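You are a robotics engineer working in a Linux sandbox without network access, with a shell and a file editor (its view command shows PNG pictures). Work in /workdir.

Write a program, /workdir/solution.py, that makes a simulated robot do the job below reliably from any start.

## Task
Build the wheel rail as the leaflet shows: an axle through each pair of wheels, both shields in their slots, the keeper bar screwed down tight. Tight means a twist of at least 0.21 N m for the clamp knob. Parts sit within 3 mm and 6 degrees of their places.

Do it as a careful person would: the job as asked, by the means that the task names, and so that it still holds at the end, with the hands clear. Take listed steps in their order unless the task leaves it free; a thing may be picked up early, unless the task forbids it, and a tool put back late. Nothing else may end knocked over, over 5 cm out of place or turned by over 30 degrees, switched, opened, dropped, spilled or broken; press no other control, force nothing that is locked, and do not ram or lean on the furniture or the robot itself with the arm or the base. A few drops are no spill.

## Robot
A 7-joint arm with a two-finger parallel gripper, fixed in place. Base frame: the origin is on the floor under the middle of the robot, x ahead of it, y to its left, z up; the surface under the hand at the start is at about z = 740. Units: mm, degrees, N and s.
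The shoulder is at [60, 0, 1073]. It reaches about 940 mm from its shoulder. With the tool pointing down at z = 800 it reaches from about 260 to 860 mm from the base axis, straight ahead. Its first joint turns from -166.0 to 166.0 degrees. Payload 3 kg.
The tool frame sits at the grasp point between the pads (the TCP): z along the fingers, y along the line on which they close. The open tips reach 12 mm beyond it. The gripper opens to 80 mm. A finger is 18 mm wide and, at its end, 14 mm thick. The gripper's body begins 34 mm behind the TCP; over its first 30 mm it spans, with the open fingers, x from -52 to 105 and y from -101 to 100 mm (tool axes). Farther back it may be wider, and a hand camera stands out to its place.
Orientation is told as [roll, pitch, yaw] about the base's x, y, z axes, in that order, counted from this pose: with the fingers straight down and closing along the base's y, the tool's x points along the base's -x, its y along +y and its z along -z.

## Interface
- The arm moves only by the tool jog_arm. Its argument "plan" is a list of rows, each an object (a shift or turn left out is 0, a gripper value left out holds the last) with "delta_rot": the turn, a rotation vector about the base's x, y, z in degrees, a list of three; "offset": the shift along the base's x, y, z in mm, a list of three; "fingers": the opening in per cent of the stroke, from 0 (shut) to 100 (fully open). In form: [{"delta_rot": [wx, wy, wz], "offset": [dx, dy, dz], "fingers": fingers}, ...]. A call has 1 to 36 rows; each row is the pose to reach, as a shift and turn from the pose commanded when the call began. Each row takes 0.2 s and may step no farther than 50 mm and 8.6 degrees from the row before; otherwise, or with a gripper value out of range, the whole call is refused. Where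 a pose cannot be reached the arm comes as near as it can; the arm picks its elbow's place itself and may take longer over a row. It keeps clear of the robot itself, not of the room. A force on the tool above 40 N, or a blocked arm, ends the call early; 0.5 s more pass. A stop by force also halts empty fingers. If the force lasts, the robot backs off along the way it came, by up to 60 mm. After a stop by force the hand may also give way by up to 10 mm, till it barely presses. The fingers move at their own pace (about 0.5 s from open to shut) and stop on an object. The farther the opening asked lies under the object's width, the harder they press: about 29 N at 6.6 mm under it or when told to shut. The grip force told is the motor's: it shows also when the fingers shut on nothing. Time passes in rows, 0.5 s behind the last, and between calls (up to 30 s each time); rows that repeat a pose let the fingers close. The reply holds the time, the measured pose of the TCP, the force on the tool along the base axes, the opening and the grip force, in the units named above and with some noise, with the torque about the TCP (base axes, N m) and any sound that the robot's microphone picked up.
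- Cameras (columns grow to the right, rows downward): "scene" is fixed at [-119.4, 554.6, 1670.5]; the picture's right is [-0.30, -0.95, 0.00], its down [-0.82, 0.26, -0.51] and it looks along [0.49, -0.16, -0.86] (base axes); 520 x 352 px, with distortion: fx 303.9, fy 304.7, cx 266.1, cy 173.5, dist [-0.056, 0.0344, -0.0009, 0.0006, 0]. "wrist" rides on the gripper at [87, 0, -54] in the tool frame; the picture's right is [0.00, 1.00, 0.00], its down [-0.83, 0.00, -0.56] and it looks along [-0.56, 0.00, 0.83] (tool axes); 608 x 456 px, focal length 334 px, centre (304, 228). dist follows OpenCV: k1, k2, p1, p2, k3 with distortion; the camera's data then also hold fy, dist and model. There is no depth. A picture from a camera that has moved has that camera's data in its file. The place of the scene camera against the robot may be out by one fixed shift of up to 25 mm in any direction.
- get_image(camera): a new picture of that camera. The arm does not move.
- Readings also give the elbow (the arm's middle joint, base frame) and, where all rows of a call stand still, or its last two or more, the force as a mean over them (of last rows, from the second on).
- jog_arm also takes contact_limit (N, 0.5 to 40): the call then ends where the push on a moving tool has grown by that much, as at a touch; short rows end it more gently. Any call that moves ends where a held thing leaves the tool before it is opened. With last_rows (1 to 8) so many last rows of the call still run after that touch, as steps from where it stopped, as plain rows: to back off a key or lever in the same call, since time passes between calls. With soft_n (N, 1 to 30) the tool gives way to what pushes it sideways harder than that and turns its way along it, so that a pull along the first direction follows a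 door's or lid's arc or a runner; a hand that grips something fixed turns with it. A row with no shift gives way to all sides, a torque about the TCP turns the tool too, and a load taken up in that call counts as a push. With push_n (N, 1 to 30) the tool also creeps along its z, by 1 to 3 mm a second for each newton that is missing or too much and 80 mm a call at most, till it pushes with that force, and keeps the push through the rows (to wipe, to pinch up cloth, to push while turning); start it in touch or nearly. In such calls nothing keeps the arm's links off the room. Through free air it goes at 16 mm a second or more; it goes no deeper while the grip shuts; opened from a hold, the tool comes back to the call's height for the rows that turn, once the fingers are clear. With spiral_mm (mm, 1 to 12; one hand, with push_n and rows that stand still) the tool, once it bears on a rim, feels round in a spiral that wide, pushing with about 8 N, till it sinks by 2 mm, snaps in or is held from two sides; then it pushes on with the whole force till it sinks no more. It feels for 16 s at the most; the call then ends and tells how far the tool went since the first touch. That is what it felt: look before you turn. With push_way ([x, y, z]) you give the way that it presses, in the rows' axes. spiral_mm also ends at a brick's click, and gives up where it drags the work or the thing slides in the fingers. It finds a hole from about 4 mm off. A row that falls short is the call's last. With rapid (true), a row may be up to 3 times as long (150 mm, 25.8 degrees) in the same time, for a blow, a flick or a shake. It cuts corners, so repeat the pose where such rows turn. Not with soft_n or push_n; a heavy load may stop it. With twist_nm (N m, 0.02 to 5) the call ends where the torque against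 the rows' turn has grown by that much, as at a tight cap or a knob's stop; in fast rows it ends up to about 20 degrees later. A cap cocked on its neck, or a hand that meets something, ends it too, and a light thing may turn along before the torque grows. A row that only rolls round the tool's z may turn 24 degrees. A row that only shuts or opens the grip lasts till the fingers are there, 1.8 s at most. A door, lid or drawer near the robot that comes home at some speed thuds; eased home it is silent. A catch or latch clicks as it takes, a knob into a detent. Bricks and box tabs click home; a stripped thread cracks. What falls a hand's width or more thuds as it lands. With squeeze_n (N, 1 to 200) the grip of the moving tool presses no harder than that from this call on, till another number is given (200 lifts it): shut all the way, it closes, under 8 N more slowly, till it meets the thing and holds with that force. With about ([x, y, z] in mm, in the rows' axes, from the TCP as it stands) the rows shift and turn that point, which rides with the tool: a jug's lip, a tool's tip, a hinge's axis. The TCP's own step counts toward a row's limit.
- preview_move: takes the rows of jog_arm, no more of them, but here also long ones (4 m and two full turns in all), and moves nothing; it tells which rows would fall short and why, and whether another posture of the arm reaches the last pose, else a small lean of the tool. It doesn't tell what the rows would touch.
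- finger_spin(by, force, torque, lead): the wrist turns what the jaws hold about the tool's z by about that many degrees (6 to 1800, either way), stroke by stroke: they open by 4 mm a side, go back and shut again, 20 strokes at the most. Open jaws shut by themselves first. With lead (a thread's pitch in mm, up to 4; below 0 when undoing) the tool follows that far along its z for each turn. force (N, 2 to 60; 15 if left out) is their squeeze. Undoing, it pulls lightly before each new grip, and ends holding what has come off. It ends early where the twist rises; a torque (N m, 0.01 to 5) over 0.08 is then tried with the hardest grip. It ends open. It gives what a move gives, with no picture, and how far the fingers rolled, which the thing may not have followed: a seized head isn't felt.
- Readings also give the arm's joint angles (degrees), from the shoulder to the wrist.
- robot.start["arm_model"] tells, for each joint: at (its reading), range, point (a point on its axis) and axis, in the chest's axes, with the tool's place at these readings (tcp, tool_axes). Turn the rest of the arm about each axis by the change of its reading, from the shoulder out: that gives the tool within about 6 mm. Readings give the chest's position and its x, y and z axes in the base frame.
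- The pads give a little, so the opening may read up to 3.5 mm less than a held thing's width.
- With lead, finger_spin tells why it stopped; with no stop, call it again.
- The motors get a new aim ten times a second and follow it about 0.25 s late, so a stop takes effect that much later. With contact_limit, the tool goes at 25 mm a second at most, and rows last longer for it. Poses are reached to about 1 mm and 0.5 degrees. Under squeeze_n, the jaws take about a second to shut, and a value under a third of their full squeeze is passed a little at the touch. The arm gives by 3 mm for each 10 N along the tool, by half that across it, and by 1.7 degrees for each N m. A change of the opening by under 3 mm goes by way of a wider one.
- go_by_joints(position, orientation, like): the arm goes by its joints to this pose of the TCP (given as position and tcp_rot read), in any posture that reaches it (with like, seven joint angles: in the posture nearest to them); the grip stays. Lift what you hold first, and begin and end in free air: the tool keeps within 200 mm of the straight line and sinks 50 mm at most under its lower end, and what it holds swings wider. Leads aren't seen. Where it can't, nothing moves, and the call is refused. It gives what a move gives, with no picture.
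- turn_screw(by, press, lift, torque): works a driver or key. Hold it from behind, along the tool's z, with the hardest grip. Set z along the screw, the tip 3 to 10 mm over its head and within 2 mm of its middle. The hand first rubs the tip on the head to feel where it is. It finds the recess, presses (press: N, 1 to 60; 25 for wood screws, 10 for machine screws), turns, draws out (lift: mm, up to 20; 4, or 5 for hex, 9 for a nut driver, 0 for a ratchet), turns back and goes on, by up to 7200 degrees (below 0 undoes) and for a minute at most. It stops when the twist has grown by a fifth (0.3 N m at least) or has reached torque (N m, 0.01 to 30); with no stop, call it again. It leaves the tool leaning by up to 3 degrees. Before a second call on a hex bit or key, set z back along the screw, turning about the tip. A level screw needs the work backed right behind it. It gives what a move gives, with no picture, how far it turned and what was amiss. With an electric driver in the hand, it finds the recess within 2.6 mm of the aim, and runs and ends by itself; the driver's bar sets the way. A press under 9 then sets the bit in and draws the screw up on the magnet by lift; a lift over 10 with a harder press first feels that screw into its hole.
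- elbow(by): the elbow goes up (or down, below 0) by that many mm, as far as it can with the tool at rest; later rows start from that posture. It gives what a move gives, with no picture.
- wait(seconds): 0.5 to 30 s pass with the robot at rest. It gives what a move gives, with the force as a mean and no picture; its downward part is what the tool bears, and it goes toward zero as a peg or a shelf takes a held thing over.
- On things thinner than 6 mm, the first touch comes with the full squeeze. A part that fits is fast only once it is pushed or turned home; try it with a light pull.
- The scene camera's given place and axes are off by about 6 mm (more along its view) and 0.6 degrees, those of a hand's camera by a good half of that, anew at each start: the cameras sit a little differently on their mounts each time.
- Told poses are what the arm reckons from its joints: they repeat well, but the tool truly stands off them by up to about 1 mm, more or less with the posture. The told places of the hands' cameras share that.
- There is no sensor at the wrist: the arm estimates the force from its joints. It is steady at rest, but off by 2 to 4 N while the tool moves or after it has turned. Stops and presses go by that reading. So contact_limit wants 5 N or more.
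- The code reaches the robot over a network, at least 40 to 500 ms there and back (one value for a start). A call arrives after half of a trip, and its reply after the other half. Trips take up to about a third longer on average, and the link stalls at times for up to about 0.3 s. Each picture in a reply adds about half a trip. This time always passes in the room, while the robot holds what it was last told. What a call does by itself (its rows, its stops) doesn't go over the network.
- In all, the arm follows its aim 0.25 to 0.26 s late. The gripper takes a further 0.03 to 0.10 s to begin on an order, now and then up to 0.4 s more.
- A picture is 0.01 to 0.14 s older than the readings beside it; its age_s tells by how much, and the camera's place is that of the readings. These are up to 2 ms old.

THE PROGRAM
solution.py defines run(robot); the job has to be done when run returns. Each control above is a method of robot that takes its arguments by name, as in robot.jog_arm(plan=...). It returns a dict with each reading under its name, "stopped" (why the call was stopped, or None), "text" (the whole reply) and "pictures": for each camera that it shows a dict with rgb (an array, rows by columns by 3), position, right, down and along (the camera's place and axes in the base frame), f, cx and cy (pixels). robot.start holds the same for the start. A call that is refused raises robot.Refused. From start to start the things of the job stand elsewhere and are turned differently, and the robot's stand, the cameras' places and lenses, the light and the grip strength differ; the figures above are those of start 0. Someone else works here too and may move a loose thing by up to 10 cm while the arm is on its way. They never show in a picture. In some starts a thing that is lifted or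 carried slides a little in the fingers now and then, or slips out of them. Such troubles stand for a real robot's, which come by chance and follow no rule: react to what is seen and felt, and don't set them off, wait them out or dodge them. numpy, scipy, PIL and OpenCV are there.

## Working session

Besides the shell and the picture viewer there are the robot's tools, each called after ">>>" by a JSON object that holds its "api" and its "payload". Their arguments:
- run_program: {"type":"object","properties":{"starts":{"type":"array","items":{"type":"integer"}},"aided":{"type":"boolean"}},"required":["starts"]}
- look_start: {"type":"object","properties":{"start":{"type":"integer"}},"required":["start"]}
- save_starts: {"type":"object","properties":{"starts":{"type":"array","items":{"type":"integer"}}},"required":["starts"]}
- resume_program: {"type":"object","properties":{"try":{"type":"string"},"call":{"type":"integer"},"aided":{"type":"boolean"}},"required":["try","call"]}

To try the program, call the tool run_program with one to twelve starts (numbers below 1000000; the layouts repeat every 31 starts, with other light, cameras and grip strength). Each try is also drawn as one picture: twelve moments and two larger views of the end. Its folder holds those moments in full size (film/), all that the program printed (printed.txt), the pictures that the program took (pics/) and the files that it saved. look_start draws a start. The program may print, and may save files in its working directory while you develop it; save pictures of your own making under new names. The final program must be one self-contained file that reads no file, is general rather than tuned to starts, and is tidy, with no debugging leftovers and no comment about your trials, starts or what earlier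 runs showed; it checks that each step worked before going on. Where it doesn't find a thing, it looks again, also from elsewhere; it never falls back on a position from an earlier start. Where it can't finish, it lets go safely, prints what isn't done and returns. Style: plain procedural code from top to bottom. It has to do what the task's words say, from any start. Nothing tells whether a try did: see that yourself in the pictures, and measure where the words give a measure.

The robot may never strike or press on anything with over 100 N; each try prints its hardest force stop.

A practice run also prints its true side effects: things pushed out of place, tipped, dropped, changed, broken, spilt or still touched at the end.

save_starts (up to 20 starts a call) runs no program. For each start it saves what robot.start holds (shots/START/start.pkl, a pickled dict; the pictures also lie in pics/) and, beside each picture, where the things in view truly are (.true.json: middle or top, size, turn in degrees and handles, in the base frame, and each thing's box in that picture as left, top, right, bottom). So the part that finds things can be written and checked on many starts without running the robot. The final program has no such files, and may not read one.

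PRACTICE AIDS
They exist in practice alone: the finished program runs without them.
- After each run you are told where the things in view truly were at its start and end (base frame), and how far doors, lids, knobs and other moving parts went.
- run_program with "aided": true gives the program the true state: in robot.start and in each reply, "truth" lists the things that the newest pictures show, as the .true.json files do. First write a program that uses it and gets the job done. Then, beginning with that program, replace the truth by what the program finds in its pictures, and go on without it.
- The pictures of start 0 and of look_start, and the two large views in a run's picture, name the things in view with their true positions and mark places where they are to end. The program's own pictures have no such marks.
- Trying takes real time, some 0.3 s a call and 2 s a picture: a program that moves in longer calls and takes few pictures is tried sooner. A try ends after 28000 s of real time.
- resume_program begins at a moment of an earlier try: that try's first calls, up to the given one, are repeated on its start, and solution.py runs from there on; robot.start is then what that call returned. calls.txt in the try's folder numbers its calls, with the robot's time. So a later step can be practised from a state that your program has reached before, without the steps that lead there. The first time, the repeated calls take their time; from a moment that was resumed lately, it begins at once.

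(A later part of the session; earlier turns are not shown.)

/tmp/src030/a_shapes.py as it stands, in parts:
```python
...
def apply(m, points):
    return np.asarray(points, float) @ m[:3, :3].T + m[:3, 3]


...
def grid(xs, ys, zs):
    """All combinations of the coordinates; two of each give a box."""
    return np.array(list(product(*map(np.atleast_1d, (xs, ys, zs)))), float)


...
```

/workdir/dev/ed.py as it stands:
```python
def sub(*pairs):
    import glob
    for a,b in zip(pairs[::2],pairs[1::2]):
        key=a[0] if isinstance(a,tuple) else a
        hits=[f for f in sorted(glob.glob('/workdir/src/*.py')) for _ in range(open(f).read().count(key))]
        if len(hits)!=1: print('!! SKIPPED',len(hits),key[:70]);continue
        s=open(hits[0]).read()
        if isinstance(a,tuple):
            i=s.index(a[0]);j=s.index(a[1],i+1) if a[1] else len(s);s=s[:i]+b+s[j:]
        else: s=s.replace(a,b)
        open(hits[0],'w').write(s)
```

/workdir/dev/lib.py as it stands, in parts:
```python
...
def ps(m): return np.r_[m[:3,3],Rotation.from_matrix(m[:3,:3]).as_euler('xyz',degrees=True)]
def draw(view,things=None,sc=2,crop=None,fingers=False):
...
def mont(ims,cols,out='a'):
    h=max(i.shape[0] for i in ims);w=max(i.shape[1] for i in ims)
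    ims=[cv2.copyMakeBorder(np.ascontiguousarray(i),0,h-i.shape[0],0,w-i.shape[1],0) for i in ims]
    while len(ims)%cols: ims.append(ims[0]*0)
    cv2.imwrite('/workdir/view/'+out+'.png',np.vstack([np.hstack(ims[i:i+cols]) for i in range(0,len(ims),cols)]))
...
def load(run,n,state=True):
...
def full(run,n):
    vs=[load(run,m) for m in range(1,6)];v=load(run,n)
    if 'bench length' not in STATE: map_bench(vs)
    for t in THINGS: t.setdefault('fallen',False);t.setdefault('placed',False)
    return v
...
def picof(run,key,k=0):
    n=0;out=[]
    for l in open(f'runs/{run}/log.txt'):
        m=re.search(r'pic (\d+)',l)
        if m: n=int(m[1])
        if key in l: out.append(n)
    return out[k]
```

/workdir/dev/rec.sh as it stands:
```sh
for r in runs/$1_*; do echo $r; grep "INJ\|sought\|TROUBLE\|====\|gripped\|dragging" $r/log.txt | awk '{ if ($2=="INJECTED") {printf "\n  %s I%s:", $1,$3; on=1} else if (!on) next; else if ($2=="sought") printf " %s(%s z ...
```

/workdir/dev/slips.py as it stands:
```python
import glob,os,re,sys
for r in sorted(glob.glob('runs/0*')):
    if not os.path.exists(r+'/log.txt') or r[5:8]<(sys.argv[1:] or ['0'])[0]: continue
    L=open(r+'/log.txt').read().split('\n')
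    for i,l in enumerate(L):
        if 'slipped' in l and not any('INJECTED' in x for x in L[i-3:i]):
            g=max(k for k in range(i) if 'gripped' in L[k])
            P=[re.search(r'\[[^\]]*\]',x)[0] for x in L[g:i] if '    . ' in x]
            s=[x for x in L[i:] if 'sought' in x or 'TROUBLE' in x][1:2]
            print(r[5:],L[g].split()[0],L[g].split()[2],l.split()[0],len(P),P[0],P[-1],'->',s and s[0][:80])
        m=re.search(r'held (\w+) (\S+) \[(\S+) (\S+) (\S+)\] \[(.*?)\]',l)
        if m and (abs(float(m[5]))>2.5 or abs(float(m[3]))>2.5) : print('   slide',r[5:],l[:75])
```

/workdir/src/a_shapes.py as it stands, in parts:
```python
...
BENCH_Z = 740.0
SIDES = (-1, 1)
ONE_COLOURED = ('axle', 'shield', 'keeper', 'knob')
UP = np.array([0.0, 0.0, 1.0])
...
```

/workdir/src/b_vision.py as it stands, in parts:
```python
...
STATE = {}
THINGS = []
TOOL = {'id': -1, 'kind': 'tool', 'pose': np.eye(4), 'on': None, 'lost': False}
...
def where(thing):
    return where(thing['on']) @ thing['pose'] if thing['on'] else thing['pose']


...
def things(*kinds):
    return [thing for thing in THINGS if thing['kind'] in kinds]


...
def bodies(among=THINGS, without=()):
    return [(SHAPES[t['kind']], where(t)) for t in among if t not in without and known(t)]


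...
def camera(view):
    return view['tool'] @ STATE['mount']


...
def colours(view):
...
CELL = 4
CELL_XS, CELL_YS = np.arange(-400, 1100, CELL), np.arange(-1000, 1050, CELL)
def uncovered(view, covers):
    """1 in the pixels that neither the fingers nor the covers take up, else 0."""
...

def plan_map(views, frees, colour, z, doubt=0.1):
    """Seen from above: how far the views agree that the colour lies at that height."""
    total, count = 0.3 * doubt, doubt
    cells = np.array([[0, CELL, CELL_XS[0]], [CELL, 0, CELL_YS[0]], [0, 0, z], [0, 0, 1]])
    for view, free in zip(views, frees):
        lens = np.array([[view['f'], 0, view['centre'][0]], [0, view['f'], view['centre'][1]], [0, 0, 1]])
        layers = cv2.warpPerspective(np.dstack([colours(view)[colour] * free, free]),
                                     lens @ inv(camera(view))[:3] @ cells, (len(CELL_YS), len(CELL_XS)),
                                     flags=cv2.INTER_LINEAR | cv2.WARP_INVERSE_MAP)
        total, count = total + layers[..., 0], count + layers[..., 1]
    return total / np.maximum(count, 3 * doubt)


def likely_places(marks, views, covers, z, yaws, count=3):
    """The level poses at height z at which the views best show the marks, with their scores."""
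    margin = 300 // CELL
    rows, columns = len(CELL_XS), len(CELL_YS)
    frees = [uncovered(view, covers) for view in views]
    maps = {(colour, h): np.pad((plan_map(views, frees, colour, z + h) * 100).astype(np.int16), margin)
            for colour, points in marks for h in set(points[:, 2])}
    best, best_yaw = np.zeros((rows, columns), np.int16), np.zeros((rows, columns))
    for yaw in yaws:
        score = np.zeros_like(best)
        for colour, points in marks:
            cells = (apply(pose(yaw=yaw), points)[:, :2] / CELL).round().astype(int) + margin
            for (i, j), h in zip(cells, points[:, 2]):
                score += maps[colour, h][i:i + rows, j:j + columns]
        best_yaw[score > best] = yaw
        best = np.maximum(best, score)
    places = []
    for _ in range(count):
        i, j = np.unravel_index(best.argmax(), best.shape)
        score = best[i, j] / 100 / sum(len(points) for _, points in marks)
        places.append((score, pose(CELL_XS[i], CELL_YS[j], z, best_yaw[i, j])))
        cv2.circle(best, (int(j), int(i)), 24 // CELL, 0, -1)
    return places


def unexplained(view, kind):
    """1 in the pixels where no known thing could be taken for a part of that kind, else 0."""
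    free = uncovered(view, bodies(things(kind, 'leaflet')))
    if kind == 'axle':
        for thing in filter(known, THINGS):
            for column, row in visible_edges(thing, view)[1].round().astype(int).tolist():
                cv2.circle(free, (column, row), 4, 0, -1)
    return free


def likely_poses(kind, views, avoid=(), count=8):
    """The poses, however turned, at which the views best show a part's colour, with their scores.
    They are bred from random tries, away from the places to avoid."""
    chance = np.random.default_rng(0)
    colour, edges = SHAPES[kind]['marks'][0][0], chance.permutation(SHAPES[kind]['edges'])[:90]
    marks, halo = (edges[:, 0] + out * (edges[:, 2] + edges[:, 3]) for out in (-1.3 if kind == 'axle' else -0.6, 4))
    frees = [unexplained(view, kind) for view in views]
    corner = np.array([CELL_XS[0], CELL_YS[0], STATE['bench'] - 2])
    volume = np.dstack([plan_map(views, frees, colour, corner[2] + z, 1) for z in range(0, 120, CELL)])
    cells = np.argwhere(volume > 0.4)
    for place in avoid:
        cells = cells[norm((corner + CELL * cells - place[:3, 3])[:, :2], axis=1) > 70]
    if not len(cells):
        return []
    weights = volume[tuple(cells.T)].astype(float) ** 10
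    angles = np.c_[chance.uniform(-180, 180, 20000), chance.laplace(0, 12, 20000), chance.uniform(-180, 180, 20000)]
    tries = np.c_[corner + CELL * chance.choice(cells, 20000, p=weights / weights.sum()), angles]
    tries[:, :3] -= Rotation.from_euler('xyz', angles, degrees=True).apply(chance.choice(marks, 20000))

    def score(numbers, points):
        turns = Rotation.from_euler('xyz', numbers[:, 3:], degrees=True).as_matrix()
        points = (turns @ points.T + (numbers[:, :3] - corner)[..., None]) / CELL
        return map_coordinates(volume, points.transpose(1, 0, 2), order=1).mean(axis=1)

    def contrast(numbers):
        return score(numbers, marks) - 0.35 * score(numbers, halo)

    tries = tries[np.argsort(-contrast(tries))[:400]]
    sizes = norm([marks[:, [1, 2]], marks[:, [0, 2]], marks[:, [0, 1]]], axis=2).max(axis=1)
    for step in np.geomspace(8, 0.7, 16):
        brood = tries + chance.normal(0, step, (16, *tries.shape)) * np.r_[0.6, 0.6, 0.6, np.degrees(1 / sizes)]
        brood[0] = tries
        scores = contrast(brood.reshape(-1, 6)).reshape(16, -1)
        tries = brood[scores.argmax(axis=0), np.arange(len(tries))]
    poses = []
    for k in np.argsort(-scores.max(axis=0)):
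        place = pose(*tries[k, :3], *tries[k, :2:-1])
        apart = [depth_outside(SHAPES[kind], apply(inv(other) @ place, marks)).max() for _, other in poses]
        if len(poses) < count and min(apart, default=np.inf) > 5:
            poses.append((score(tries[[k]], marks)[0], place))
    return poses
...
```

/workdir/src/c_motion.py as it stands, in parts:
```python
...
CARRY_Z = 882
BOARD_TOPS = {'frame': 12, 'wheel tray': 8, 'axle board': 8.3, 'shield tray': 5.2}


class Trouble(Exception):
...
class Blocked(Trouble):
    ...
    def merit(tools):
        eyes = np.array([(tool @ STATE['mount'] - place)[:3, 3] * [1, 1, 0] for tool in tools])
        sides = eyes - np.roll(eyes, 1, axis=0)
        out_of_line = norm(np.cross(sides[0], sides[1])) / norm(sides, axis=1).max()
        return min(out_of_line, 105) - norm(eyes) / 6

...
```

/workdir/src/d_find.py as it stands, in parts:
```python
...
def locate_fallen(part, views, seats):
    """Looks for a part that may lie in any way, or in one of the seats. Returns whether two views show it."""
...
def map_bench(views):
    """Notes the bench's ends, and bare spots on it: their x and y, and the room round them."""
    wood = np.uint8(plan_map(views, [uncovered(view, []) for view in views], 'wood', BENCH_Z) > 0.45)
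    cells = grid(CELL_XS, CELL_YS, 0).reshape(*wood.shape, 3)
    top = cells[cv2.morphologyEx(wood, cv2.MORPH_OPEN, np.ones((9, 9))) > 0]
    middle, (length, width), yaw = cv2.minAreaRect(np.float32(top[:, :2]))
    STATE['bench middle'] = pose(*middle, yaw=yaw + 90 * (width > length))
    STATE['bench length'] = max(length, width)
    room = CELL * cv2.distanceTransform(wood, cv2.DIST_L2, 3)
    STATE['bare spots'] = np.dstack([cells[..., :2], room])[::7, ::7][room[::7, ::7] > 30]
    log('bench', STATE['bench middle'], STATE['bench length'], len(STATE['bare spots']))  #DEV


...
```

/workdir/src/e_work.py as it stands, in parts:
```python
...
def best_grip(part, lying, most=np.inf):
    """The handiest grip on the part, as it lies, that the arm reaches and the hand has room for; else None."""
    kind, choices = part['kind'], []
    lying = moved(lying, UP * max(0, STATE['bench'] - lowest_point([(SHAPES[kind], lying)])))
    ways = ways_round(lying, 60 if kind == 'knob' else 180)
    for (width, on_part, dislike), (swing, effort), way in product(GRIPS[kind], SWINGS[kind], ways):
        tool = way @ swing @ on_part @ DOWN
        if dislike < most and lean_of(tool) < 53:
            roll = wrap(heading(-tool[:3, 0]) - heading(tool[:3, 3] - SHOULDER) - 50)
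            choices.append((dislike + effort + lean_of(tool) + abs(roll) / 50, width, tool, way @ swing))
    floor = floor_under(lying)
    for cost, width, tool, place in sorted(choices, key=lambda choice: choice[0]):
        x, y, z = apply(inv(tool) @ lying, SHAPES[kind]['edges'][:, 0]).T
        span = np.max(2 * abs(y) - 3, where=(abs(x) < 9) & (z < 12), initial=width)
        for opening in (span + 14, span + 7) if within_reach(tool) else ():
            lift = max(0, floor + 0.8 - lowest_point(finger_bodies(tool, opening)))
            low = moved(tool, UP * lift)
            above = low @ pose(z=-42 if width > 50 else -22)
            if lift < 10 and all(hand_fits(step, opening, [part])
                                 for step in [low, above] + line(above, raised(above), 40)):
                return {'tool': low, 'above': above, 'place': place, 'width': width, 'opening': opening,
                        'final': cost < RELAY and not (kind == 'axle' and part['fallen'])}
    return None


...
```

```bash
cd /workdir && sh dev/rec.sh 031 420; python dev/slips.py | tail -40 | cut -c1-150
```

```text
runs/031_start1

  366 I3: axle(T z761.4 r-0.00 p26.7) !hand-cannot-get-at g6.80T DONE
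  540 I4: shield(T z742.3 r-89.7 p0.01) g0.00F !fingers-did-not-get shield(T z742.3 r-89.5 p0.02) DRAG shield(T z742.2 r-88.2 p0.10) g0.00F !fingers-did-not-get shield(T z742.2 r89.9 p-0.00) DRAG shield(T z741.9 r-89.8 p-0.01) g44.90F !is-no-place-to !is-no-place-to !is-no-place-to !is-no-place-to !is-no-place-to !is-no-place-to !is-no-place-to FAILED
  764 I2: keeper(T z751.9 r96.1 p0.15) g17.00F keeper(T z770.9 r-91.5 p0.14) g22.40F !move-fell-short-(stopped !hand-has-no-room !move-fell-short-(stopped !hand-has-no-room !move-fell-short-(stopped !hand-has-no-room !move-fell-short-(stopped !hand-has-no-room !move-fell-short-(stopped !hand-has-no-room FAILED

runs/031_start12

  318 I2: axle(F z765.0 r0.00 p0.00) g6.80T DONE
  375 I8: axle(T z742.2 r0.00 p0.47) g6.20F !axle-has-slipped-out axle(T z742.7 r0.00 p0.01) g6.50F g6.80T DONE
  508 I3: shield(T z755.2 r65.4 p0.44) !hand-cannot-get-at g3.10T DONE
  630 I5: shield(T z750.7 r-78.6 p0.39) g45.00F shield(T z767.5 r-89.6 p-0.10) g3.10T !shield-does-not-go shield(T z761.9 r-0.09 p-0.12) g3.10T !shield-is-not-in shield(T z773.3 r-0.52 p0.09) !shield-is-not-in shield(T z773.6 r0.25 p0.02) DONE
  964 I4: keeper(T z769.5 r-85.5 p1.07) g16.90F keeper(T z769.5 r-90.4 p-0.11) g22.40F g22.10T !fingers-did-not-get keeper(T z753.6 r57.7 p-0.09) g22.10F g15.90T DONE

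runs/031_start15

  299 I8: axle(T z753.9 r0.00 p-12.7) g7.00F g6.70T DONE
  383 I2: axle(T z761.4 r0.00 p-23.0) !hand-cannot-get-at !axle-is-nowhere-to FAILED
  685 I8: shield(T z741.6 r-89.8 p0.02) !hand-cannot-get-at g3.30T DONE
  791 I6: keeper(T z751.9 r96.3 p0.01) g17.10F !is-no-place-to !is-no-place-to !hand-has-no-room !is-no-place-to !hand-has-no-room !is-no-place-to !hand-has-no-room !is-no-place-to !hand-has-no-room !is-no-place-to !hand-has-no-room FAILED

runs/031_start2

  270 I4: axle(T z762.6 r0.00 p-15.4) g6.50F axle(T z743.8 r0.00 p-0.00) g6.50F g6.80T DONE
  420 I6: axle(T z774.4 r0.00 p-39.8) !hand-cannot-get-at axle(T z752.2 r-0.00 p-15.4) !hand-cannot-get-at FAILED
  524 I5: shield(T z781.7 r35.3 p-8.78) g3.20F !fingers-did-not-get !shield-is-nowhere-to g3.20T DONE
  1199 I4: keeper(T z756.8 r-102.6 p0.46) g16.90F keeper(T z770.0 r90.6 p-0.01) g22.30F g15.80T DONE

runs/031_start7

  317 I2: axle(T z767.1 r-0.00 p-3.27) g6.60F g6.90T DONE
  402 I2: axle(F z765.5 r-0.00 p0.00) g6.80T DONE
  473 I4: shield(T z748.8 r72.6 p-0.02) DRAG shield(T z748.8 r72.4 p0.02) g0.00F !fingers-did-not-get shield(T z748.7 r72.3 p-0.04) g0.00F !fingers-did-not-get shield(T z748.7 r72.2 p0.02) g0.00F !fingers-did-not-get shield(T z749.0 r72.2 p0.07) g0.00F !fingers-did-not-get shield(T z748.8 r-72.4 p-0.14) g0.00F !fingers-did-not-get shield(T z748.9 r72.4 p0.01) g0.00F !fingers-did-not-get shield(T z748.5 r72.4 p0.10) g
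  900 I3: shield(T z763.2 r-89.8 p0.22) DRAG shield(T z762.5 r-84.6 p0.39) g3.10T DONE
  1029 I6: keeper(T z781.3 r-30.0 p-1.26) g16.60T !keeper-does-not-go g15.80T DONE

runs/031_start8

  284 I6: axle(T z756.0 r0.00 p-0.00) g5.50F !axle-has-slipped-out !frame-is-not-where axle(T z752.5 r-0.00 p-7.30) g6.70F g7.00T DONE
  478 I4: axle(T z766.6 r-0.00 p0.35) g7.00F g7.00T DONE
  573 I8: shield(T z798.6 r33.6 p-0.12) g3.30T DONE
  648 I4: shield(T z749.9 r72.5 p-0.11) DRAG shield(T z742.0 r-89.3 p0.00) DRAG shield(T z741.9 r85.5 p-0.20) !move-fell-short-(stopped shield(T z741.8 r89.6 p-0.01) DRAG shield(T z742.0 r89.8 p-0.01) g0.00F !fingers-did-not-get shield(T z741.8 r-89.7 p-0.01) g0.00F !fingers-did-not-get shield(T z742.1 r-89.9 p-0.05) g45.10F !shield-has-slipped-out shield(T z742.3 r89.9 p-0.02) g0.00F !fingers-did-not-get shield(T z7
  978 I5: keeper(T z744.5 r-6.99 p-0.98) g15.90T DONE

   slide 025_start52 499 held axle 0.48 [0.04 0.58 12.3] [-0.00 -0.33 0.07] [0.44 0.32 0.44 0.47
   slide 025_start52 520 held axle 0.53 [0.01 0.58 6.88] [-0.00 -0.93 0.08] [0.33 0.29 0.53 0.38
   slide 025_start52 540 held axle 0.54 [0.00 0.64 6.70] [-0.00 -0.56 0.08] [0.37 0.29 0.54 0.34
   slide 025_start52 561 held axle 0.50 [-0.01 0.59 6.57] [0.00 -0.65 0.06] [0.45 0.23 0.50 0.49
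   slide 025_start52 582 held axle 0.53 [-0.01 0.56 6.75] [0.00 0.05 0.07] [0.42 0.39 0.53 0.38 
   slide 025_start52 602 held axle 0.46 [-0.01 0.40 9.58] [0.00 0.19 0.02] [0.39 0.30 0.44 0.46 
   slide 025_start52 605 held axle 0.46 [0.00 0.35 3.07] [-0.00 -0.59 0.09] [0.40 0.46 0.42 0.33
   slide 025_start52 622 held axle 0.50 [0.00 0.61 6.50] [0.00 -0.95 0.09] [0.39 0.29 0.50 0.35 
   slide 025_start52 642 held axle 0.52 [-0.00 0.68 6.39] [0.00 -0.50 0.07] [0.39 0.35 0.52 0.31
   slide 025_start52 662 held axle 0.49 [-0.02 0.63 6.66] [-0.00 -1.21 0.09] [0.39 0.29 0.49 0.4
   slide 025_start52 683 held axle 0.46 [0.00 0.61 6.98] [-0.00 -1.15 0.04] [0.42 0.22 0.46 0.28
   slide 025_start52 703 held axle 0.43 [0.01 0.42 6.57] [0.00 -0.35 0.02] [0.41 0.33 0.43 0.42 
026_start33 62 wheel 66 2 [120.9 552.8 819.5] [275.6 532.8 882.3] -> 83 sought wheel False [118.8 555.1 778.8 0.00 -0.00 -44.8]
026_start33 153 wheel 154 1 [270.4 579.1 819.4] [270.4 579.1 819.4] -> 164 sought wheel False [270.6 578.8 778.8 -0.00 -0.00 -44.9]
026_start43 81 wheel 82 1 [233.4 619.3 819.8] [233.4 619.3 819.8] -> 92 sought wheel False [233.9 619.4 778.9 0.00 0.00 -20.7]
   slide 026_start43 169 held wheel 0.89 [1.09 -0.02 2.82] [-0.01 -0.00 -0.00] [0.89 0.84 0.85 0
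   slide 026_start45 67 held wheel 0.92 [0.75 -0.02 3.88] [-0.05 0.00 0.03] [0.92 0.89 0.89 0.89
   slide 026_start45 190 held wheel 0.91 [0.52 0.00 4.18] [-0.04 -0.00 0.03] [0.91 0.89 0.88 0.8
   slide 026_start48 725 held knob 0.39 [-0.00 0.02 9.31] [-0.00 0.00 0.03] [0.10 0.07 0.28 0.39
026_start53 186 wheel 191 2 [240.1 761.9 820.0] [423.5 601.1 881.6] -> 209 sought wheel True [330.4 719.5 770.7 89.2 -0.00 -121.9]
026_start53 258 wheel 263 2 [68.7 735.9 809.0] [268.9 658.2 882.2] -> 282 sought wheel True [110.8 697.6 750.3 -88.7 0.00 -92.7]
026_start83 47 wheel 53 2 [65.0 648.4 820.6] [396.0 605.4 881.5] -> 71 sought wheel True [199.4 631.1 750.6 -88.7 0.00 84.5]
027_start36 213 axle 217 3 [0.92 0.49 0.38 0.52 0.33] [632.6 242.4 882.2] -> 225 sought axle False [649.4 201.3 766.5 0.00 0.00 46.1]
027_start36 442 keeper 446 2 [411.5 345.7 801.0] [496.4 418.0 881.9] -> 468 sought keeper False [411.5 345.6 745.4 -0.00 0.00 -46.5]
027_start40 63 wheel 68 2 [521.8 327.1 819.6] [600.6 233.2 881.4] -> 88 sought wheel False [521.5 326.7 779.0 -0.00 -0.00 -84.2]
027_start58 168 wheel 175 2 [228.0 761.7 819.5] [511.6 410.1 882.5] -> 195 sought wheel True [507.2 536.6 748.1 -88.2 0.00 -154.7]
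   slide 027_start58 215 held wheel 0.74 [4.06 -0.42 12.9] [0.03 0.00 -0.09]
030_start1 212 axle 214 2 [0.58 0.50 0.28 0.20 0.18] [698.6 289.6 786.6] -> 224 sought axle False [699.7 289.5 766.5 -0.00 -0.00 40.9]
030_start12 41 wheel 45 2 [211.0 559.2 819.0] [307.2 584.9 881.7] -> 64 sought wheel False [211.3 559.9 777.9 -0.00 0.00 -20.9]
030_start7 69 wheel 71 1 [94.0 660.0 819.7] [94.0 660.0 819.7] -> 82 sought wheel False [93.9 659.8 778.4 0.00 -0.00 -44.9]
030_start7 95 wheel 97 1 [94.5 660.0 819.5] [94.5 660.0 819.5] -> 109 sought wheel False [93.6 660.0 778.4 0.00 -0.00 -44.9]
031_start1 106 wheel 111 2 [50.1 613.9 819.9] [264.7 572.2 882.9] -> 152 sought wheel True [499.9 334.7 768.1 -0.24 -0.00 137.9]
031_start12 122 wheel 127 2 [255.7 675.5 819.1] [344.8 646.7 882.3] -> 149 sought wheel False [253.0 676.4 778.0 0.00 0.00 -20.8]
   slide 031_start12 172 held wheel 0.70 [0.23 0.06 3.62] [0.03 -0.00 -0.01]
031_start12 418 axle 423 3 [0.35 0.29 0.29 0.25 0.35] [707.0 266.1 882.9] -> 442 sought axle True [754.1 357.6 742.7 0.00 0.01 46.7]
   slide 031_start12 1002 held keeper 0.92 [0.00 0.15 -2.73] [-0.00 0.10 -0.10]
   slide 031_start12 1046 held keeper 0.43 [0.01 -4.07 2.83] [-0.00 -0.07 -0.11]
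   slide 031_start2 303 held axle 0.17 [-0.01 0.69 8.49] [-0.00 0.78 0.09]
031_start8 369 axle 372 2 [0.15 0.11 0.07 0.13 0.09] [570.4 365.9 808.0] -> 381 TROUBLE the frame is not where it should be [577.2 437.5 914.3 -157.6 
031_start8 884 shield 888 2 [529.4 247.0 773.3] [529.5 247.8 836.7] -> 896 sought shield True [440.4 339.7 742.3 89.9 -0.02 128.7]
```

```bash
cd /workdir && cat > /tmp/v.py <<'E'
exec(open('dev/lib.py').read())
ims=[]
for r,key,k in (('031_start1','get at the axle',0),('031_start15','get at the axle',0),('031_start2','get at the axle',0),('031_start2','get at the axle',1),('031_start12','get at the shield',0),('031_start15','get at the shield',0),('031_start1','no place to set the sh',0),('031_start15','no place to set the ke',0),('031_start1','fell short',0)):
    n=picof(r,key,k)
    v=load(r,n+1)
    ims.append(draw(v,[t for t in THINGS if t['fallen'] or t['on'] is TOOL],.7))
mont(ims,3)
E
python /tmp/v.py
```

```text
(no output)
```

View /workdir/view/a.png

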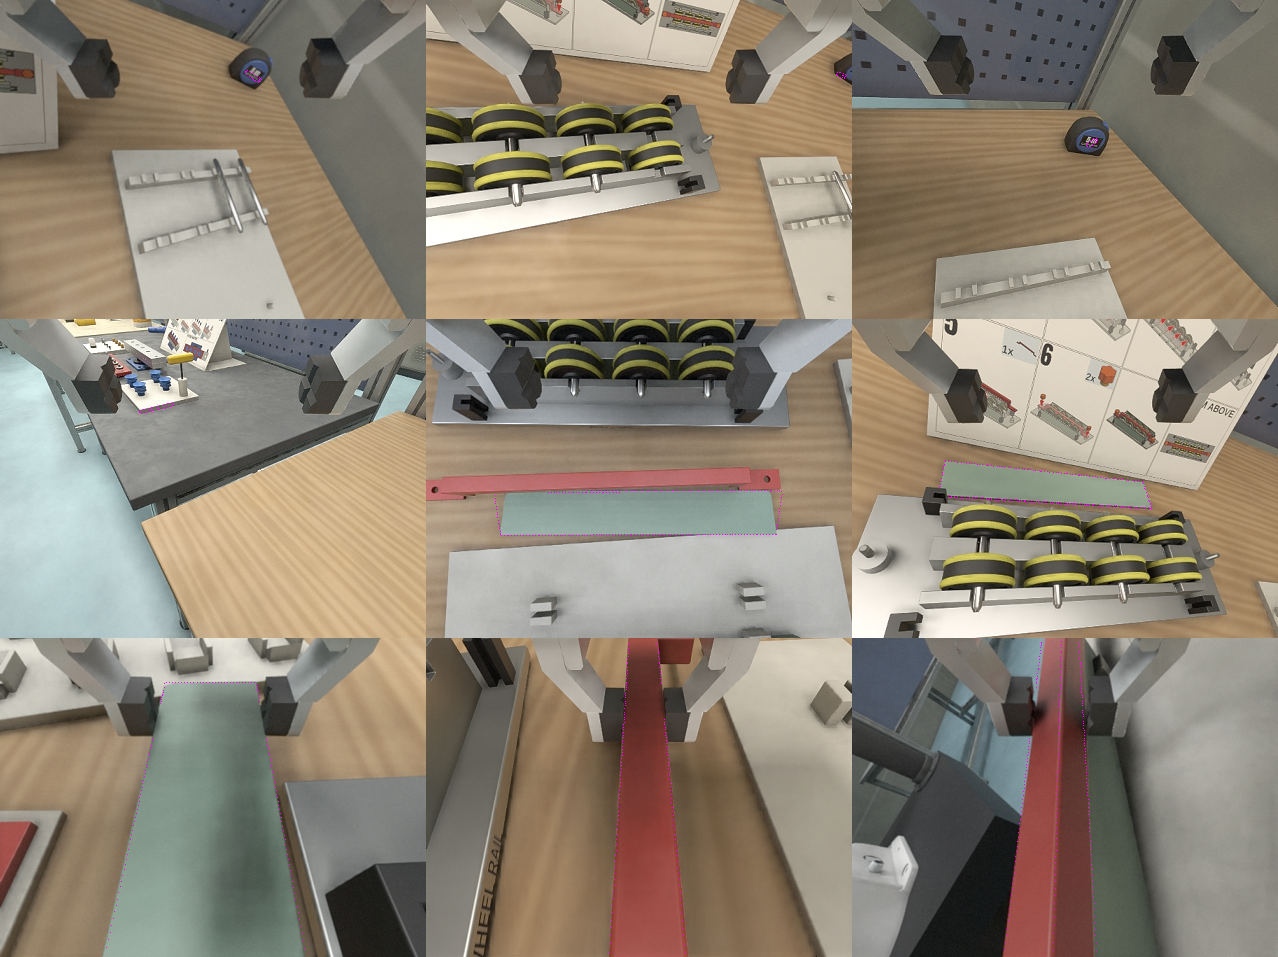

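```bash
cd /workdir && cat > /tmp/v.py <<'E'
exec(open('dev/lib.py').read())
ims=[]
for r,key,k in (('031_start1','axle has slipped',0),('031_start15','axle has slipped',1),('031_start2','axle has slipped',1)):
    n=picof(r,key,k);print(r,n)
    vs=[load(r,m) for m in (n+2,n+3,n+4)]
    print([(round(float(s),2),ps(p).round().astype(int).tolist()) for s,p in likely_poses('axle',vs)[:3]])
    ims+=[draw(v,[],.7) for v in vs]
mont(ims,3)
E
python /tmp/v.py
```

```text
031_start1 56
[(0.74, [1021, 266, 759, -114, 28, -1]), (0.72, [1015, 266, 762, -69, -29, 179]), (0.71, [1027, 271, 757, 37, 24, 9])]
031_start15 53
[(0.73, [1059, 299, 795, -18, -26, -161]), (0.71, [1062, 299, 796, 1, -32, -154]), (0.72, [1058, 305, 794, 62, -27, -174])]
031_start2 61
[(0.76, [1054, 234, 758, -178, 25, 1]), (0.76, [1049, 231, 760, -12, 27, -6]), (0.75, [1042, 233, 763, -69, -28, 176])]
```

View /workdir/view/a.png

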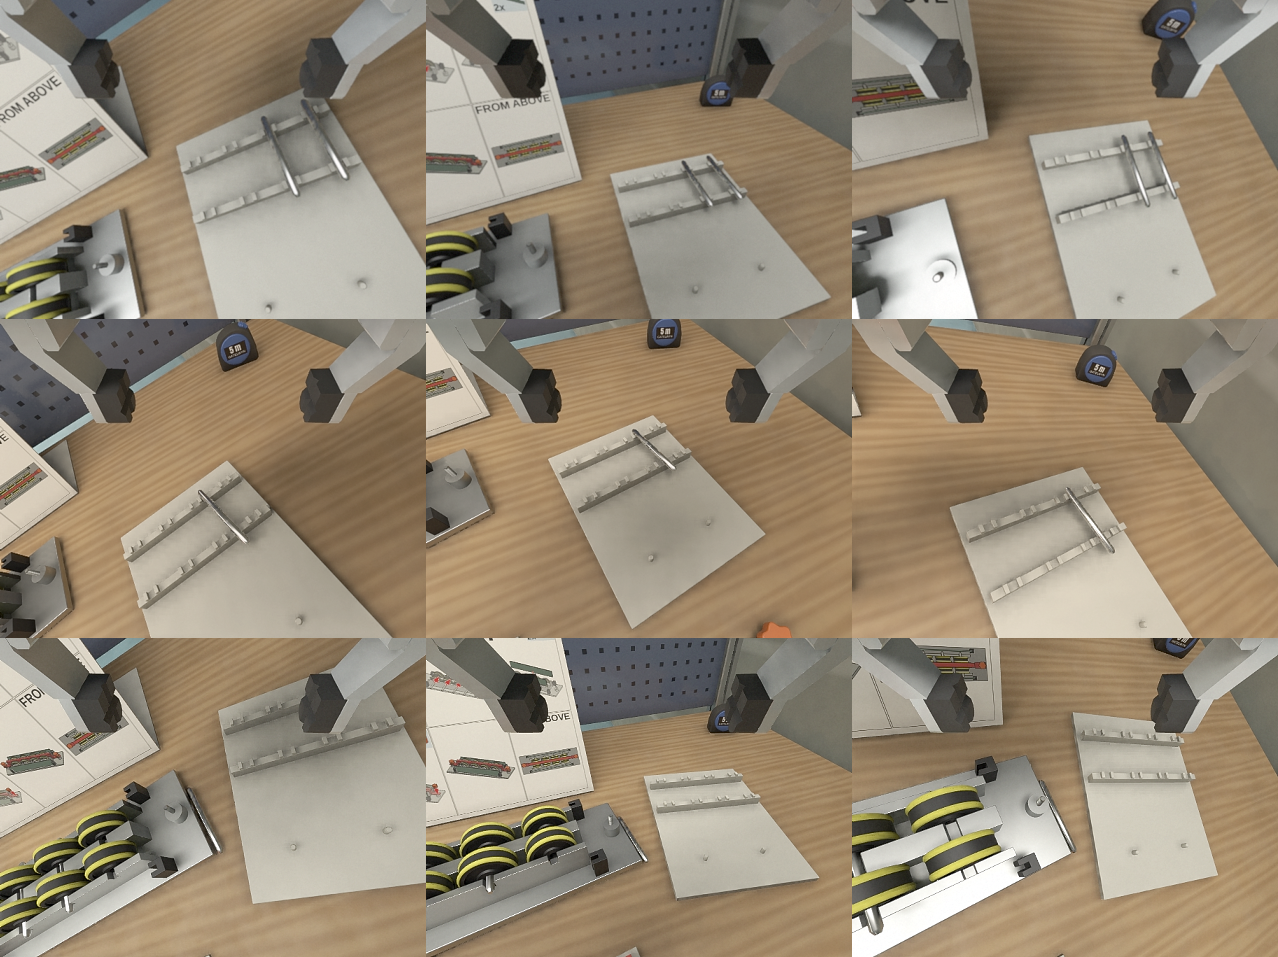

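```bash
cd /workdir && cat > /tmp/e.py <<'E'
exec(open('dev/ed.py').read())
sub('''    cells = np.argwhere(volume > 0.4)
''','''    cells = np.argwhere((volume > 0.4) & work_area()[..., None])
''','''def likely_poses(''','''def work_area():
    """Which cells were bare wood at the start or lie by a board, and so hold no stranger's thing."""
    area = STATE['wood'].copy()
    for shape, place in bodies(things(*BOARD_TOPS)):
        corners = apply(place, grid(*zip(shape['low'] - 50, shape['high'] + 50)))
        cells = (corners[:, 1::-1] - [CELL_YS[0], CELL_XS[0]]) / CELL
        cv2.fillConvexPoly(area, cv2.convexHull(cells.astype(np.int32)), 1)
    return area > 0


def likely_poses(''',
'''    STATE['bench length'] = max(length, width)
''','''    STATE['bench length'], STATE['wood'] = max(length, width), wood
''',
"BOARD_TOPS = {'frame': 12, 'wheel tray': 8, 'axle board': 8.3, 'shield tray': 5.2}\n","",
"SIDES = (-1, 1)\n","BOARD_TOPS = {'frame': 12, 'wheel tray': 8, 'axle board': 8.3, 'shield tray': 5.2}\nSIDES = (-1, 1)\n")
E
python /tmp/e.py; sed -i "s/if 'bench length' not in STATE: map_bench/if 'wood' not in STATE: map_bench/" dev/lib.py; cat > /tmp/v.py <<'E'
exec(open('dev/lib.py').read())
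ims=[]
log=lambda *a:0
for r,key,k in (('031_start1','axle has slipped',0),('031_start15','axle has slipped',1),('031_start2','axle has slipped',1)):
    n=picof(r,key,k)
    vs=[load(r,m) for m in (n+2,n+3,n+4)];full(r,n+4)
    print([(round(float(s),2),ps(p).round().astype(int).tolist()) for s,p in likely_poses('axle',vs)[:3]])
    part=[t for t in things('axle') if t['lost']][0]
    L=[];log=lambda *a:L.append(a)
    print(locate_fallen(part,vs,[]),ps(where(part)), [(round(b[2],2),round(b[3],2),b[4],b[5]) for b in sorted([a for a in L if a[0]=='fallen'],key=lambda a:-a[2]*a[3]**.5)[:2]])
    ims.append(cv2.cvtColor(np.uint8(work_area()*150+STATE['wood']*100),cv2.COLOR_GRAY2BGR))
mont(ims,3)
E
python /tmp/v.py
```

```text
[(0.73, [1023, 266, 758, -26, -27, 179]), (0.72, [1016, 267, 762, -78, -30, 179]), (0.71, [1027, 271, 758, 48, 24, 10])]
False [696.57 282.18 882.08   0.1   -0.12  41.68] [(np.float64(0.53), np.float64(1.0), 18, False), (np.float64(0.52), np.float64(0.62), 20, np.False_)]
[(0.73, [1059, 298, 796, -14, -25, -160]), (0.72, [1058, 306, 793, -136, -28, -171]), (0.7, [1063, 298, 797, 16, -31, -154])]
False [796.7  259.57 882.02   0.2   -0.12  51.1 ] [(np.float64(0.65), np.float64(0.92), 27, False), (np.float64(0.65), np.float64(0.88), 27, False)]
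[(0.76, [1055, 234, 758, -173, 24, 2]), (0.75, [1047, 232, 761, -12, 26, -2]), (0.74, [1056, 231, 758, -87, 27, -9])]
True [1033.16  234.    762.9     0.    -29.5   177.17] [(np.float64(0.64), np.float64(0.94), 20, np.False_), (np.float64(0.66), np.float64(0.81), 23, np.True_)]
```

View /workdir/view/a.png

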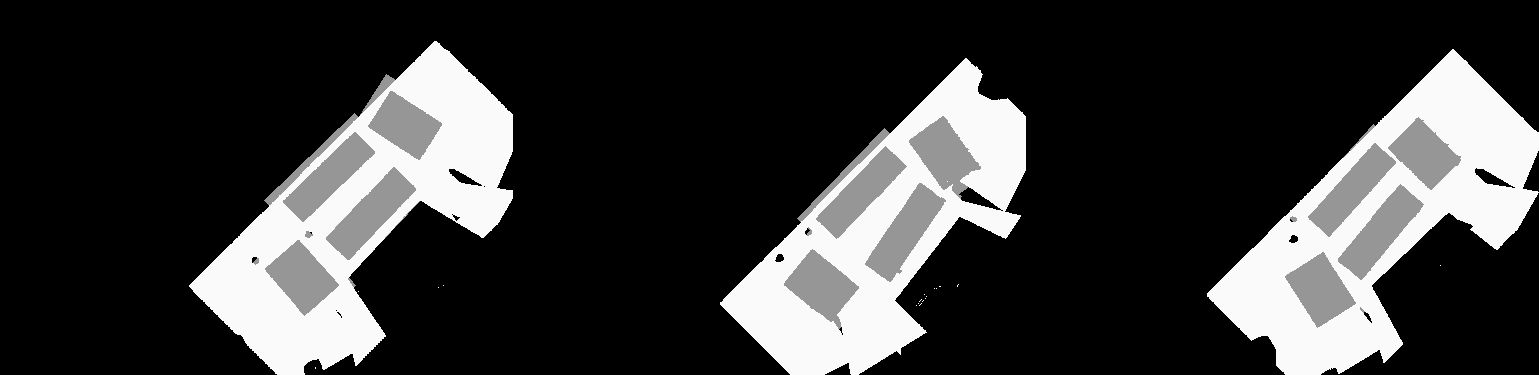

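```bash
cd /workdir && cat > /tmp/e.py <<'E'
exec(open('dev/ed.py').read())
sub('''    cells = np.argwhere((volume > 0.4) & work_area()[..., None])
''','''    cells = np.argwhere(volume > 0.4)
''',('def work_area():','def likely_poses('),'',
('def plan_map(','def likely_places'),'''def cells_to_pixels(view, z):
    lens = np.array([[view['f'], 0, view['centre'][0]], [0, view['f'], view['centre'][1]], [0, 0, 1]])
    cells = np.array([[0, CELL, CELL_XS[0]], [CELL, 0, CELL_YS[0]], [0, 0, z], [0, 0, 1]])
    return lens @ inv(camera(view))[:3] @ cells


def plan_map(views, frees, colour, z, doubt=0.1):
    """Seen from above: how far the views agree that the colour lies at that height."""
    total, count = 0.3 * doubt, doubt
    for view, free in zip(views, frees):
        layers = cv2.warpPerspective(np.dstack([colours(view)[colour] * free, free]), cells_to_pixels(view, z),
                                     (len(CELL_YS), len(CELL_XS)), flags=cv2.INTER_LINEAR | cv2.WARP_INVERSE_MAP)
        total, count = total + layers[..., 0], count + layers[..., 1]
    return total / np.maximum(count, 3 * doubt)


''',
('def unexplained(','    if kind == '),'''def unexplained(view, kind):
    """1 in the pixels where no other thing could be taken for a part of that kind, else 0."""
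    free = uncovered(view, bodies(things(kind, 'leaflet')))
    bare = cv2.erode(STATE['wood'], np.ones((3, 3)), borderValue=0)
    for shape, place in bodies(things(*BOARD_TOPS)):
        corners = apply(place, grid(*zip(shape['low'] - 50, shape['high'] + 50)))
        cells = (corners[:, 1::-1] - [CELL_YS[0], CELL_XS[0]]) / CELL
        cv2.fillConvexPoly(bare, cv2.convexHull(cells.astype(np.int32)), 1)
    free *= cv2.warpPerspective(bare, cells_to_pixels(view, STATE['bench']), free.shape[::-1])
''')
E
python /tmp/e.py; sed -i "s/^    ims.append.*/    ims+=[np.uint8(np.dstack([v['rgb'][...,1]*.6+100*(1-unexplained(v,'axle')),v['rgb'][...,1]*.6+100*colours(v)['shiny'],v['rgb'][...,1]*.6]))[::-1,::-1][100:400,150:560] for v in (part.update(lost=True) or vs)]/" /tmp/v.py; python /tmp/v.py
```

```text
[(0.58, [739, 216, 776, -25, -44, 173]), (0.57, [741, 220, 779, 56, -37, -177]), (0.56, [730, 215, 783, -27, -48, 168])]
True [756.62 224.49 768.45  -0.     4.12  38.8 ] [(np.float64(0.59), np.float64(0.88), 84, True), (np.float64(0.47), np.float64(0.71), 70, False)]
[(0.67, [785, 237, 777, 109, -40, -152]), (0.65, [778, 228, 777, -43, -49, -164]), (0.65, [779, 235, 784, 113, -41, -155])]
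True [ 787.93  236.53  775.62    0.    -37.52 -153.26] [(np.float64(0.63), np.float64(0.79), 60, False), (np.float64(0.61), np.float64(0.76), 46, False)]
[(0.6, [670, 274, 746, 31, -2, -129]), (0.56, [663, 266, 746, -154, -1, 51]), (0.56, [665, 269, 748, 56, 7, 49])]
True [668.24 274.59 744.82  -0.    -0.71  51.05] [(np.float64(0.79), np.float64(1.0), 53, np.True_), (np.float64(0.78), np.float64(1.0), 53, np.True_)]
```

View /workdir/view/a.png

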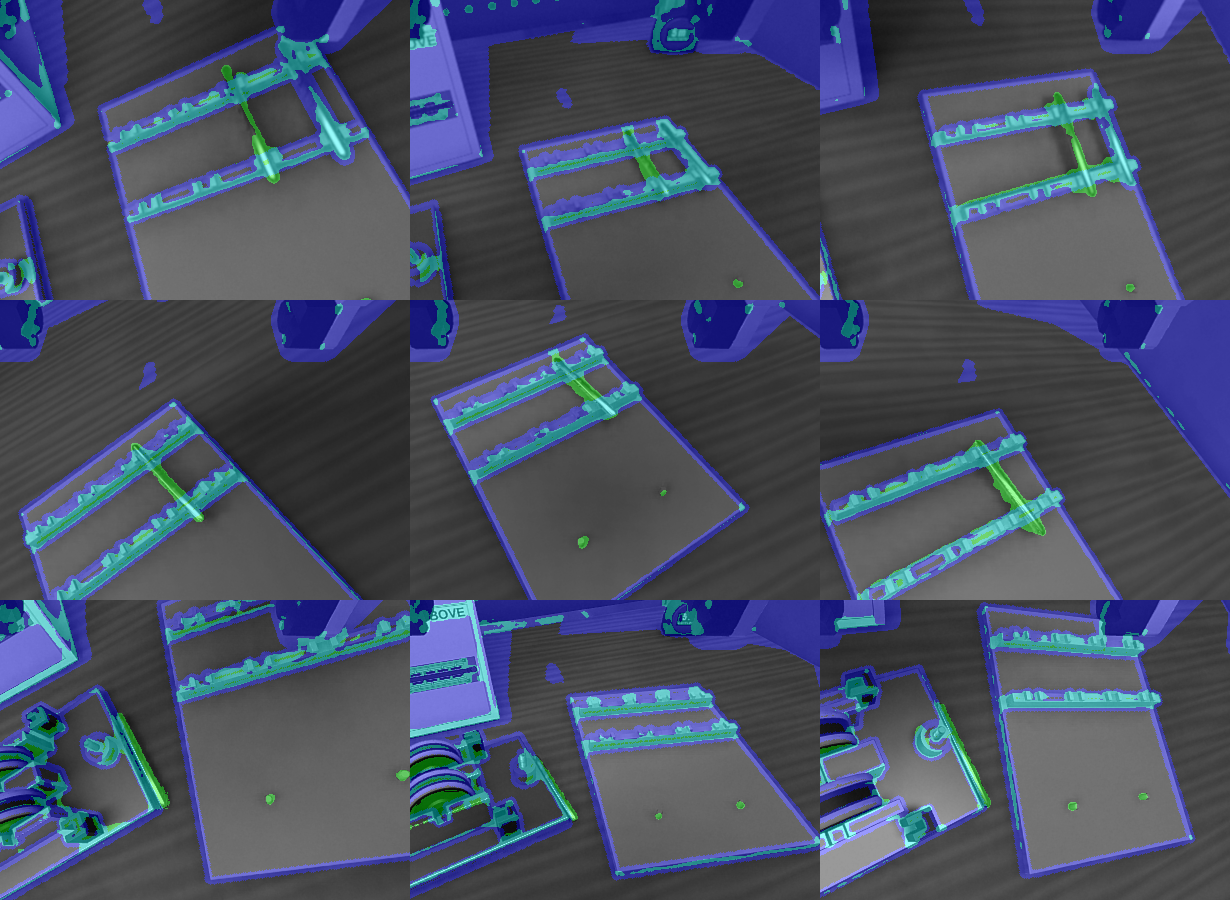

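```bash
cd /workdir && cat > /tmp/e.py <<'E'
exec(open('dev/ed.py').read())
sub(('def unexplained(','        for thing in filter(known, THINGS)'),'''def work_area():
    """1 in the cells that were bare wood at the start or lie by a board."""
    area = cv2.erode(STATE['wood'], np.ones((3, 3)), borderValue=0)
    for shape, place in bodies(things(*BOARD_TOPS)):
        corners = apply(place, grid(*zip(shape['low'] - 50, shape['high'] + 50)))
        cells = (corners[:, 1::-1] - [CELL_YS[0], CELL_XS[0]]) / CELL
        cv2.fillConvexPoly(area, cv2.convexHull(cells.astype(np.int32)), 1)
    return area


def unexplained(view, kind):
    """1 in the pixels where no other thing could be taken for a part of that kind, else 0."""
    free = uncovered(view, bodies(things(kind, 'leaflet')))
    if kind == 'axle':
        free *= cv2.warpPerspective(work_area(), cells_to_pixels(view, STATE['bench']), free.shape[::-1])
''',
"return score(numbers, marks) - 0.35 * score(numbers, halo)","return score(numbers, marks) - 0.35 * score(numbers, halo) - (kind == 'axle') * abs(numbers[:, 4]) / 250",
"def contrast(numbers)","def merit(numbers)","-contrast(tries)","-merit(tries)","scores = contrast(","scores = merit(")
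E
python /tmp/e.py;  python /tmp/v.py; timeout 500 python dev/t_seek2.py axle
```

```text
[(0.53, [758, 223, 767, 55, 0, 40]), (0.5, [769, 232, 767, 43, 1, 40]), (0.52, [764, 227, 767, -103, 9, 38])]
True [ 758.07  223.25  765.63    0.      0.05 -138.83] [(np.float64(0.64), np.float64(0.96), 78, False), (np.float64(0.61), np.float64(0.92), 85, True)]
[(0.55, [799, 244, 767, 60, 2, 55]), (0.53, [806, 254, 766, 72, 0, 54]), (0.55, [806, 253, 768, -127, 9, 51])]
True [797.52 240.67 766.86  -0.     2.35  55.75] [(np.float64(0.69), np.float64(1.0), 105, True), (np.float64(0.68), np.float64(1.0), 106, True)]
[(0.6, [670, 274, 745, -17, 0, -129]), (0.56, [664, 267, 745, -48, 0, 50]), (0.53, [659, 259, 745, -157, 0, 51])]
True [ 668.7   274.67  743.85   -0.     -0.   -129.27] [(np.float64(0.77), np.float64(1.0), 52, np.True_), (np.float64(0.77), np.float64(1.0), 50, np.True_)]
030_start7 55 axle 3 [ 593  322  753    0  -18 -169] [ 592  325  743    0    0 -173]
030_start8 45 axle 3 [580 351 749   0  -6  32] [581 346 744   0   0  29]
031_start2 83 axle 3 [-331 1040  752    0  -15    7] None
023_start11 61 axle 3 [447 437 763   0   0   0] [ 449  440  766    0   29 -124]
030_start12 60 axle 1 [ 830  358  744    0    0 -133] None
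[0, 0, 0, 0, 0, 0, 0, 0, 1, 1, 2, 2, 10, 7, 0, 0, 0, 0, 1, 0, 0, -1, 0, 0, 1, 0, 4, 1, 1, -1, 2] 4.0
```

```bash
cd /workdir && grep -n "fell short" -B9 runs/031_start8/log.txt | grep -v "fallen\|fits" | cut -c1-175; grep "dragging\|sought shield" runs/031_start8/log.txt | cut -c1-120
```

```text
941-756 measure shield 0.81 1.00 [0.03 -0.01 -0.03 -0.48 -0.01 0.01]
942-761     . 15  [518.0 293.7 881.7] [-0.20 0.31 -0.30] [-0.04 -0.09 -0.15] [0.4, -1.6, -0.9] -0.09 59.90 0.00 [7, 20, 26, 122, -13, 46, -84] 
943-761   pic 117
945-761 measure shield 0.78 0.99 [0.03 -0.19 -0.06 0.07 0.04 -0.11]
946-764     . 5  [518.9 293.7 779.7] [0.03 -0.12 0.15] [-0.17 -0.10 -0.18] [0.0, -0.3, -1.3] 0.06 59.90 0.00 [11, 33, 20, 121, -21, 36, -79] 
947-766     . 6 {'contact_limit': 9} [517.1 292.6 758.1] [0.31 0.40 0.39] [-0.17 -0.10 -0.18] [0.4, 0.3, 1.6] -0.04 59.90 0.00 [12, 36, 19, 120, -23, 33, -78] 
948-767     . 2 {'squeeze_n': 200} [515.8 291.8 759.1] [-0.99 -0.40 1.39] [-0.07 0.10 0.22] [0.2, 0.6, 2.2] -0.04 31.80 0.10 [11, 36, 19, 120, -22, 34, -78] ['stops so far: 1,
949:767 TROUBLE a move fell short (stopped in row 1: the force on the tool passed its limit at 40 N (the readings are from after the stop); the commanded pose is now the measu
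--
1186-936     . 6  [471.6 368.1 912.3] [0.30 -0.15 -0.23] [0.06 -0.08 0.07] [-1.6, -1.2, 1.4] 0.00 79.90 0.00 [28, 27, 15, 103, -5, 76, 5] ['stops so far: 1, the hardest at 40 
1187-936   pic 149
1189-936 measure shield 0.81 1.00 [-0.13 -0.09 -0.03 0.16 -0.09 -0.15]
1190-940     . 15  [465.8 301.6 881.9] [0.18 0.11 -0.10] [-0.07 0.04 0.01] [-0.1, -0.7, 4.5] 0.02 59.90 0.00 [10, 16, 26, 128, -10, 48, -85] ['stops so far: 1, the hardest at 
1191-940   pic 150
1193-940 measure shield 0.83 1.00 [-0.07 0.32 -0.17 -0.23 -0.02 -0.04]
1194-943     . 5  [465.3 301.7 789.2] [-0.37 0.28 7.48] [-0.12 0.04 -0.11] [-0.3, -0.7, 5.6] 0.03 64.00 0.00 [13, 28, 21, 127, -18, 37, -79] ['stops so far: 2, the hardest at 
1195:943 TROUBLE a move fell short (stopped in row 5: the force on the tool passed its limit at 40 N (the readings are from after the stop); the commanded pose is now the meas
588 sought shield True [493.2 530.2 798.6 33.6 -0.12 -52.9]
661 sought shield True [402.0 448.8 749.9 72.5 -0.11 126.2]
661 dragging [402.0 448.8 771.9 180.0 0.00 36.2] [-63.1 49.2 0.00]
698 sought shield True [392.0 455.5 742.0 -89.3 0.00 127.0]
698 dragging [392.0 455.5 757.2 -180.0 0.00 -143.0] [69.3 -91.8 -0.00]
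743 sought shield True [436.4 397.0 741.9 85.5 -0.20 -53.0]
778 sought shield True [436.7 396.4 741.8 89.6 -0.01 -52.8]
778 dragging [436.7 396.4 756.9 180.0 0.00 -142.8] [27.1 -35.9 0.00]
803 sought shield True [457.9 368.7 742.0 89.8 -0.01 -53.0]
834 sought shield True [451.8 356.1 741.8 -89.7 -0.01 136.5]
864 sought shield True [441.2 345.3 742.1 -89.9 -0.05 131.8]
896 sought shield True [440.4 339.7 742.3 89.9 -0.02 128.7]
927 sought shield True [433.1 331.8 746.5 -79.8 0.13 129.7]
```

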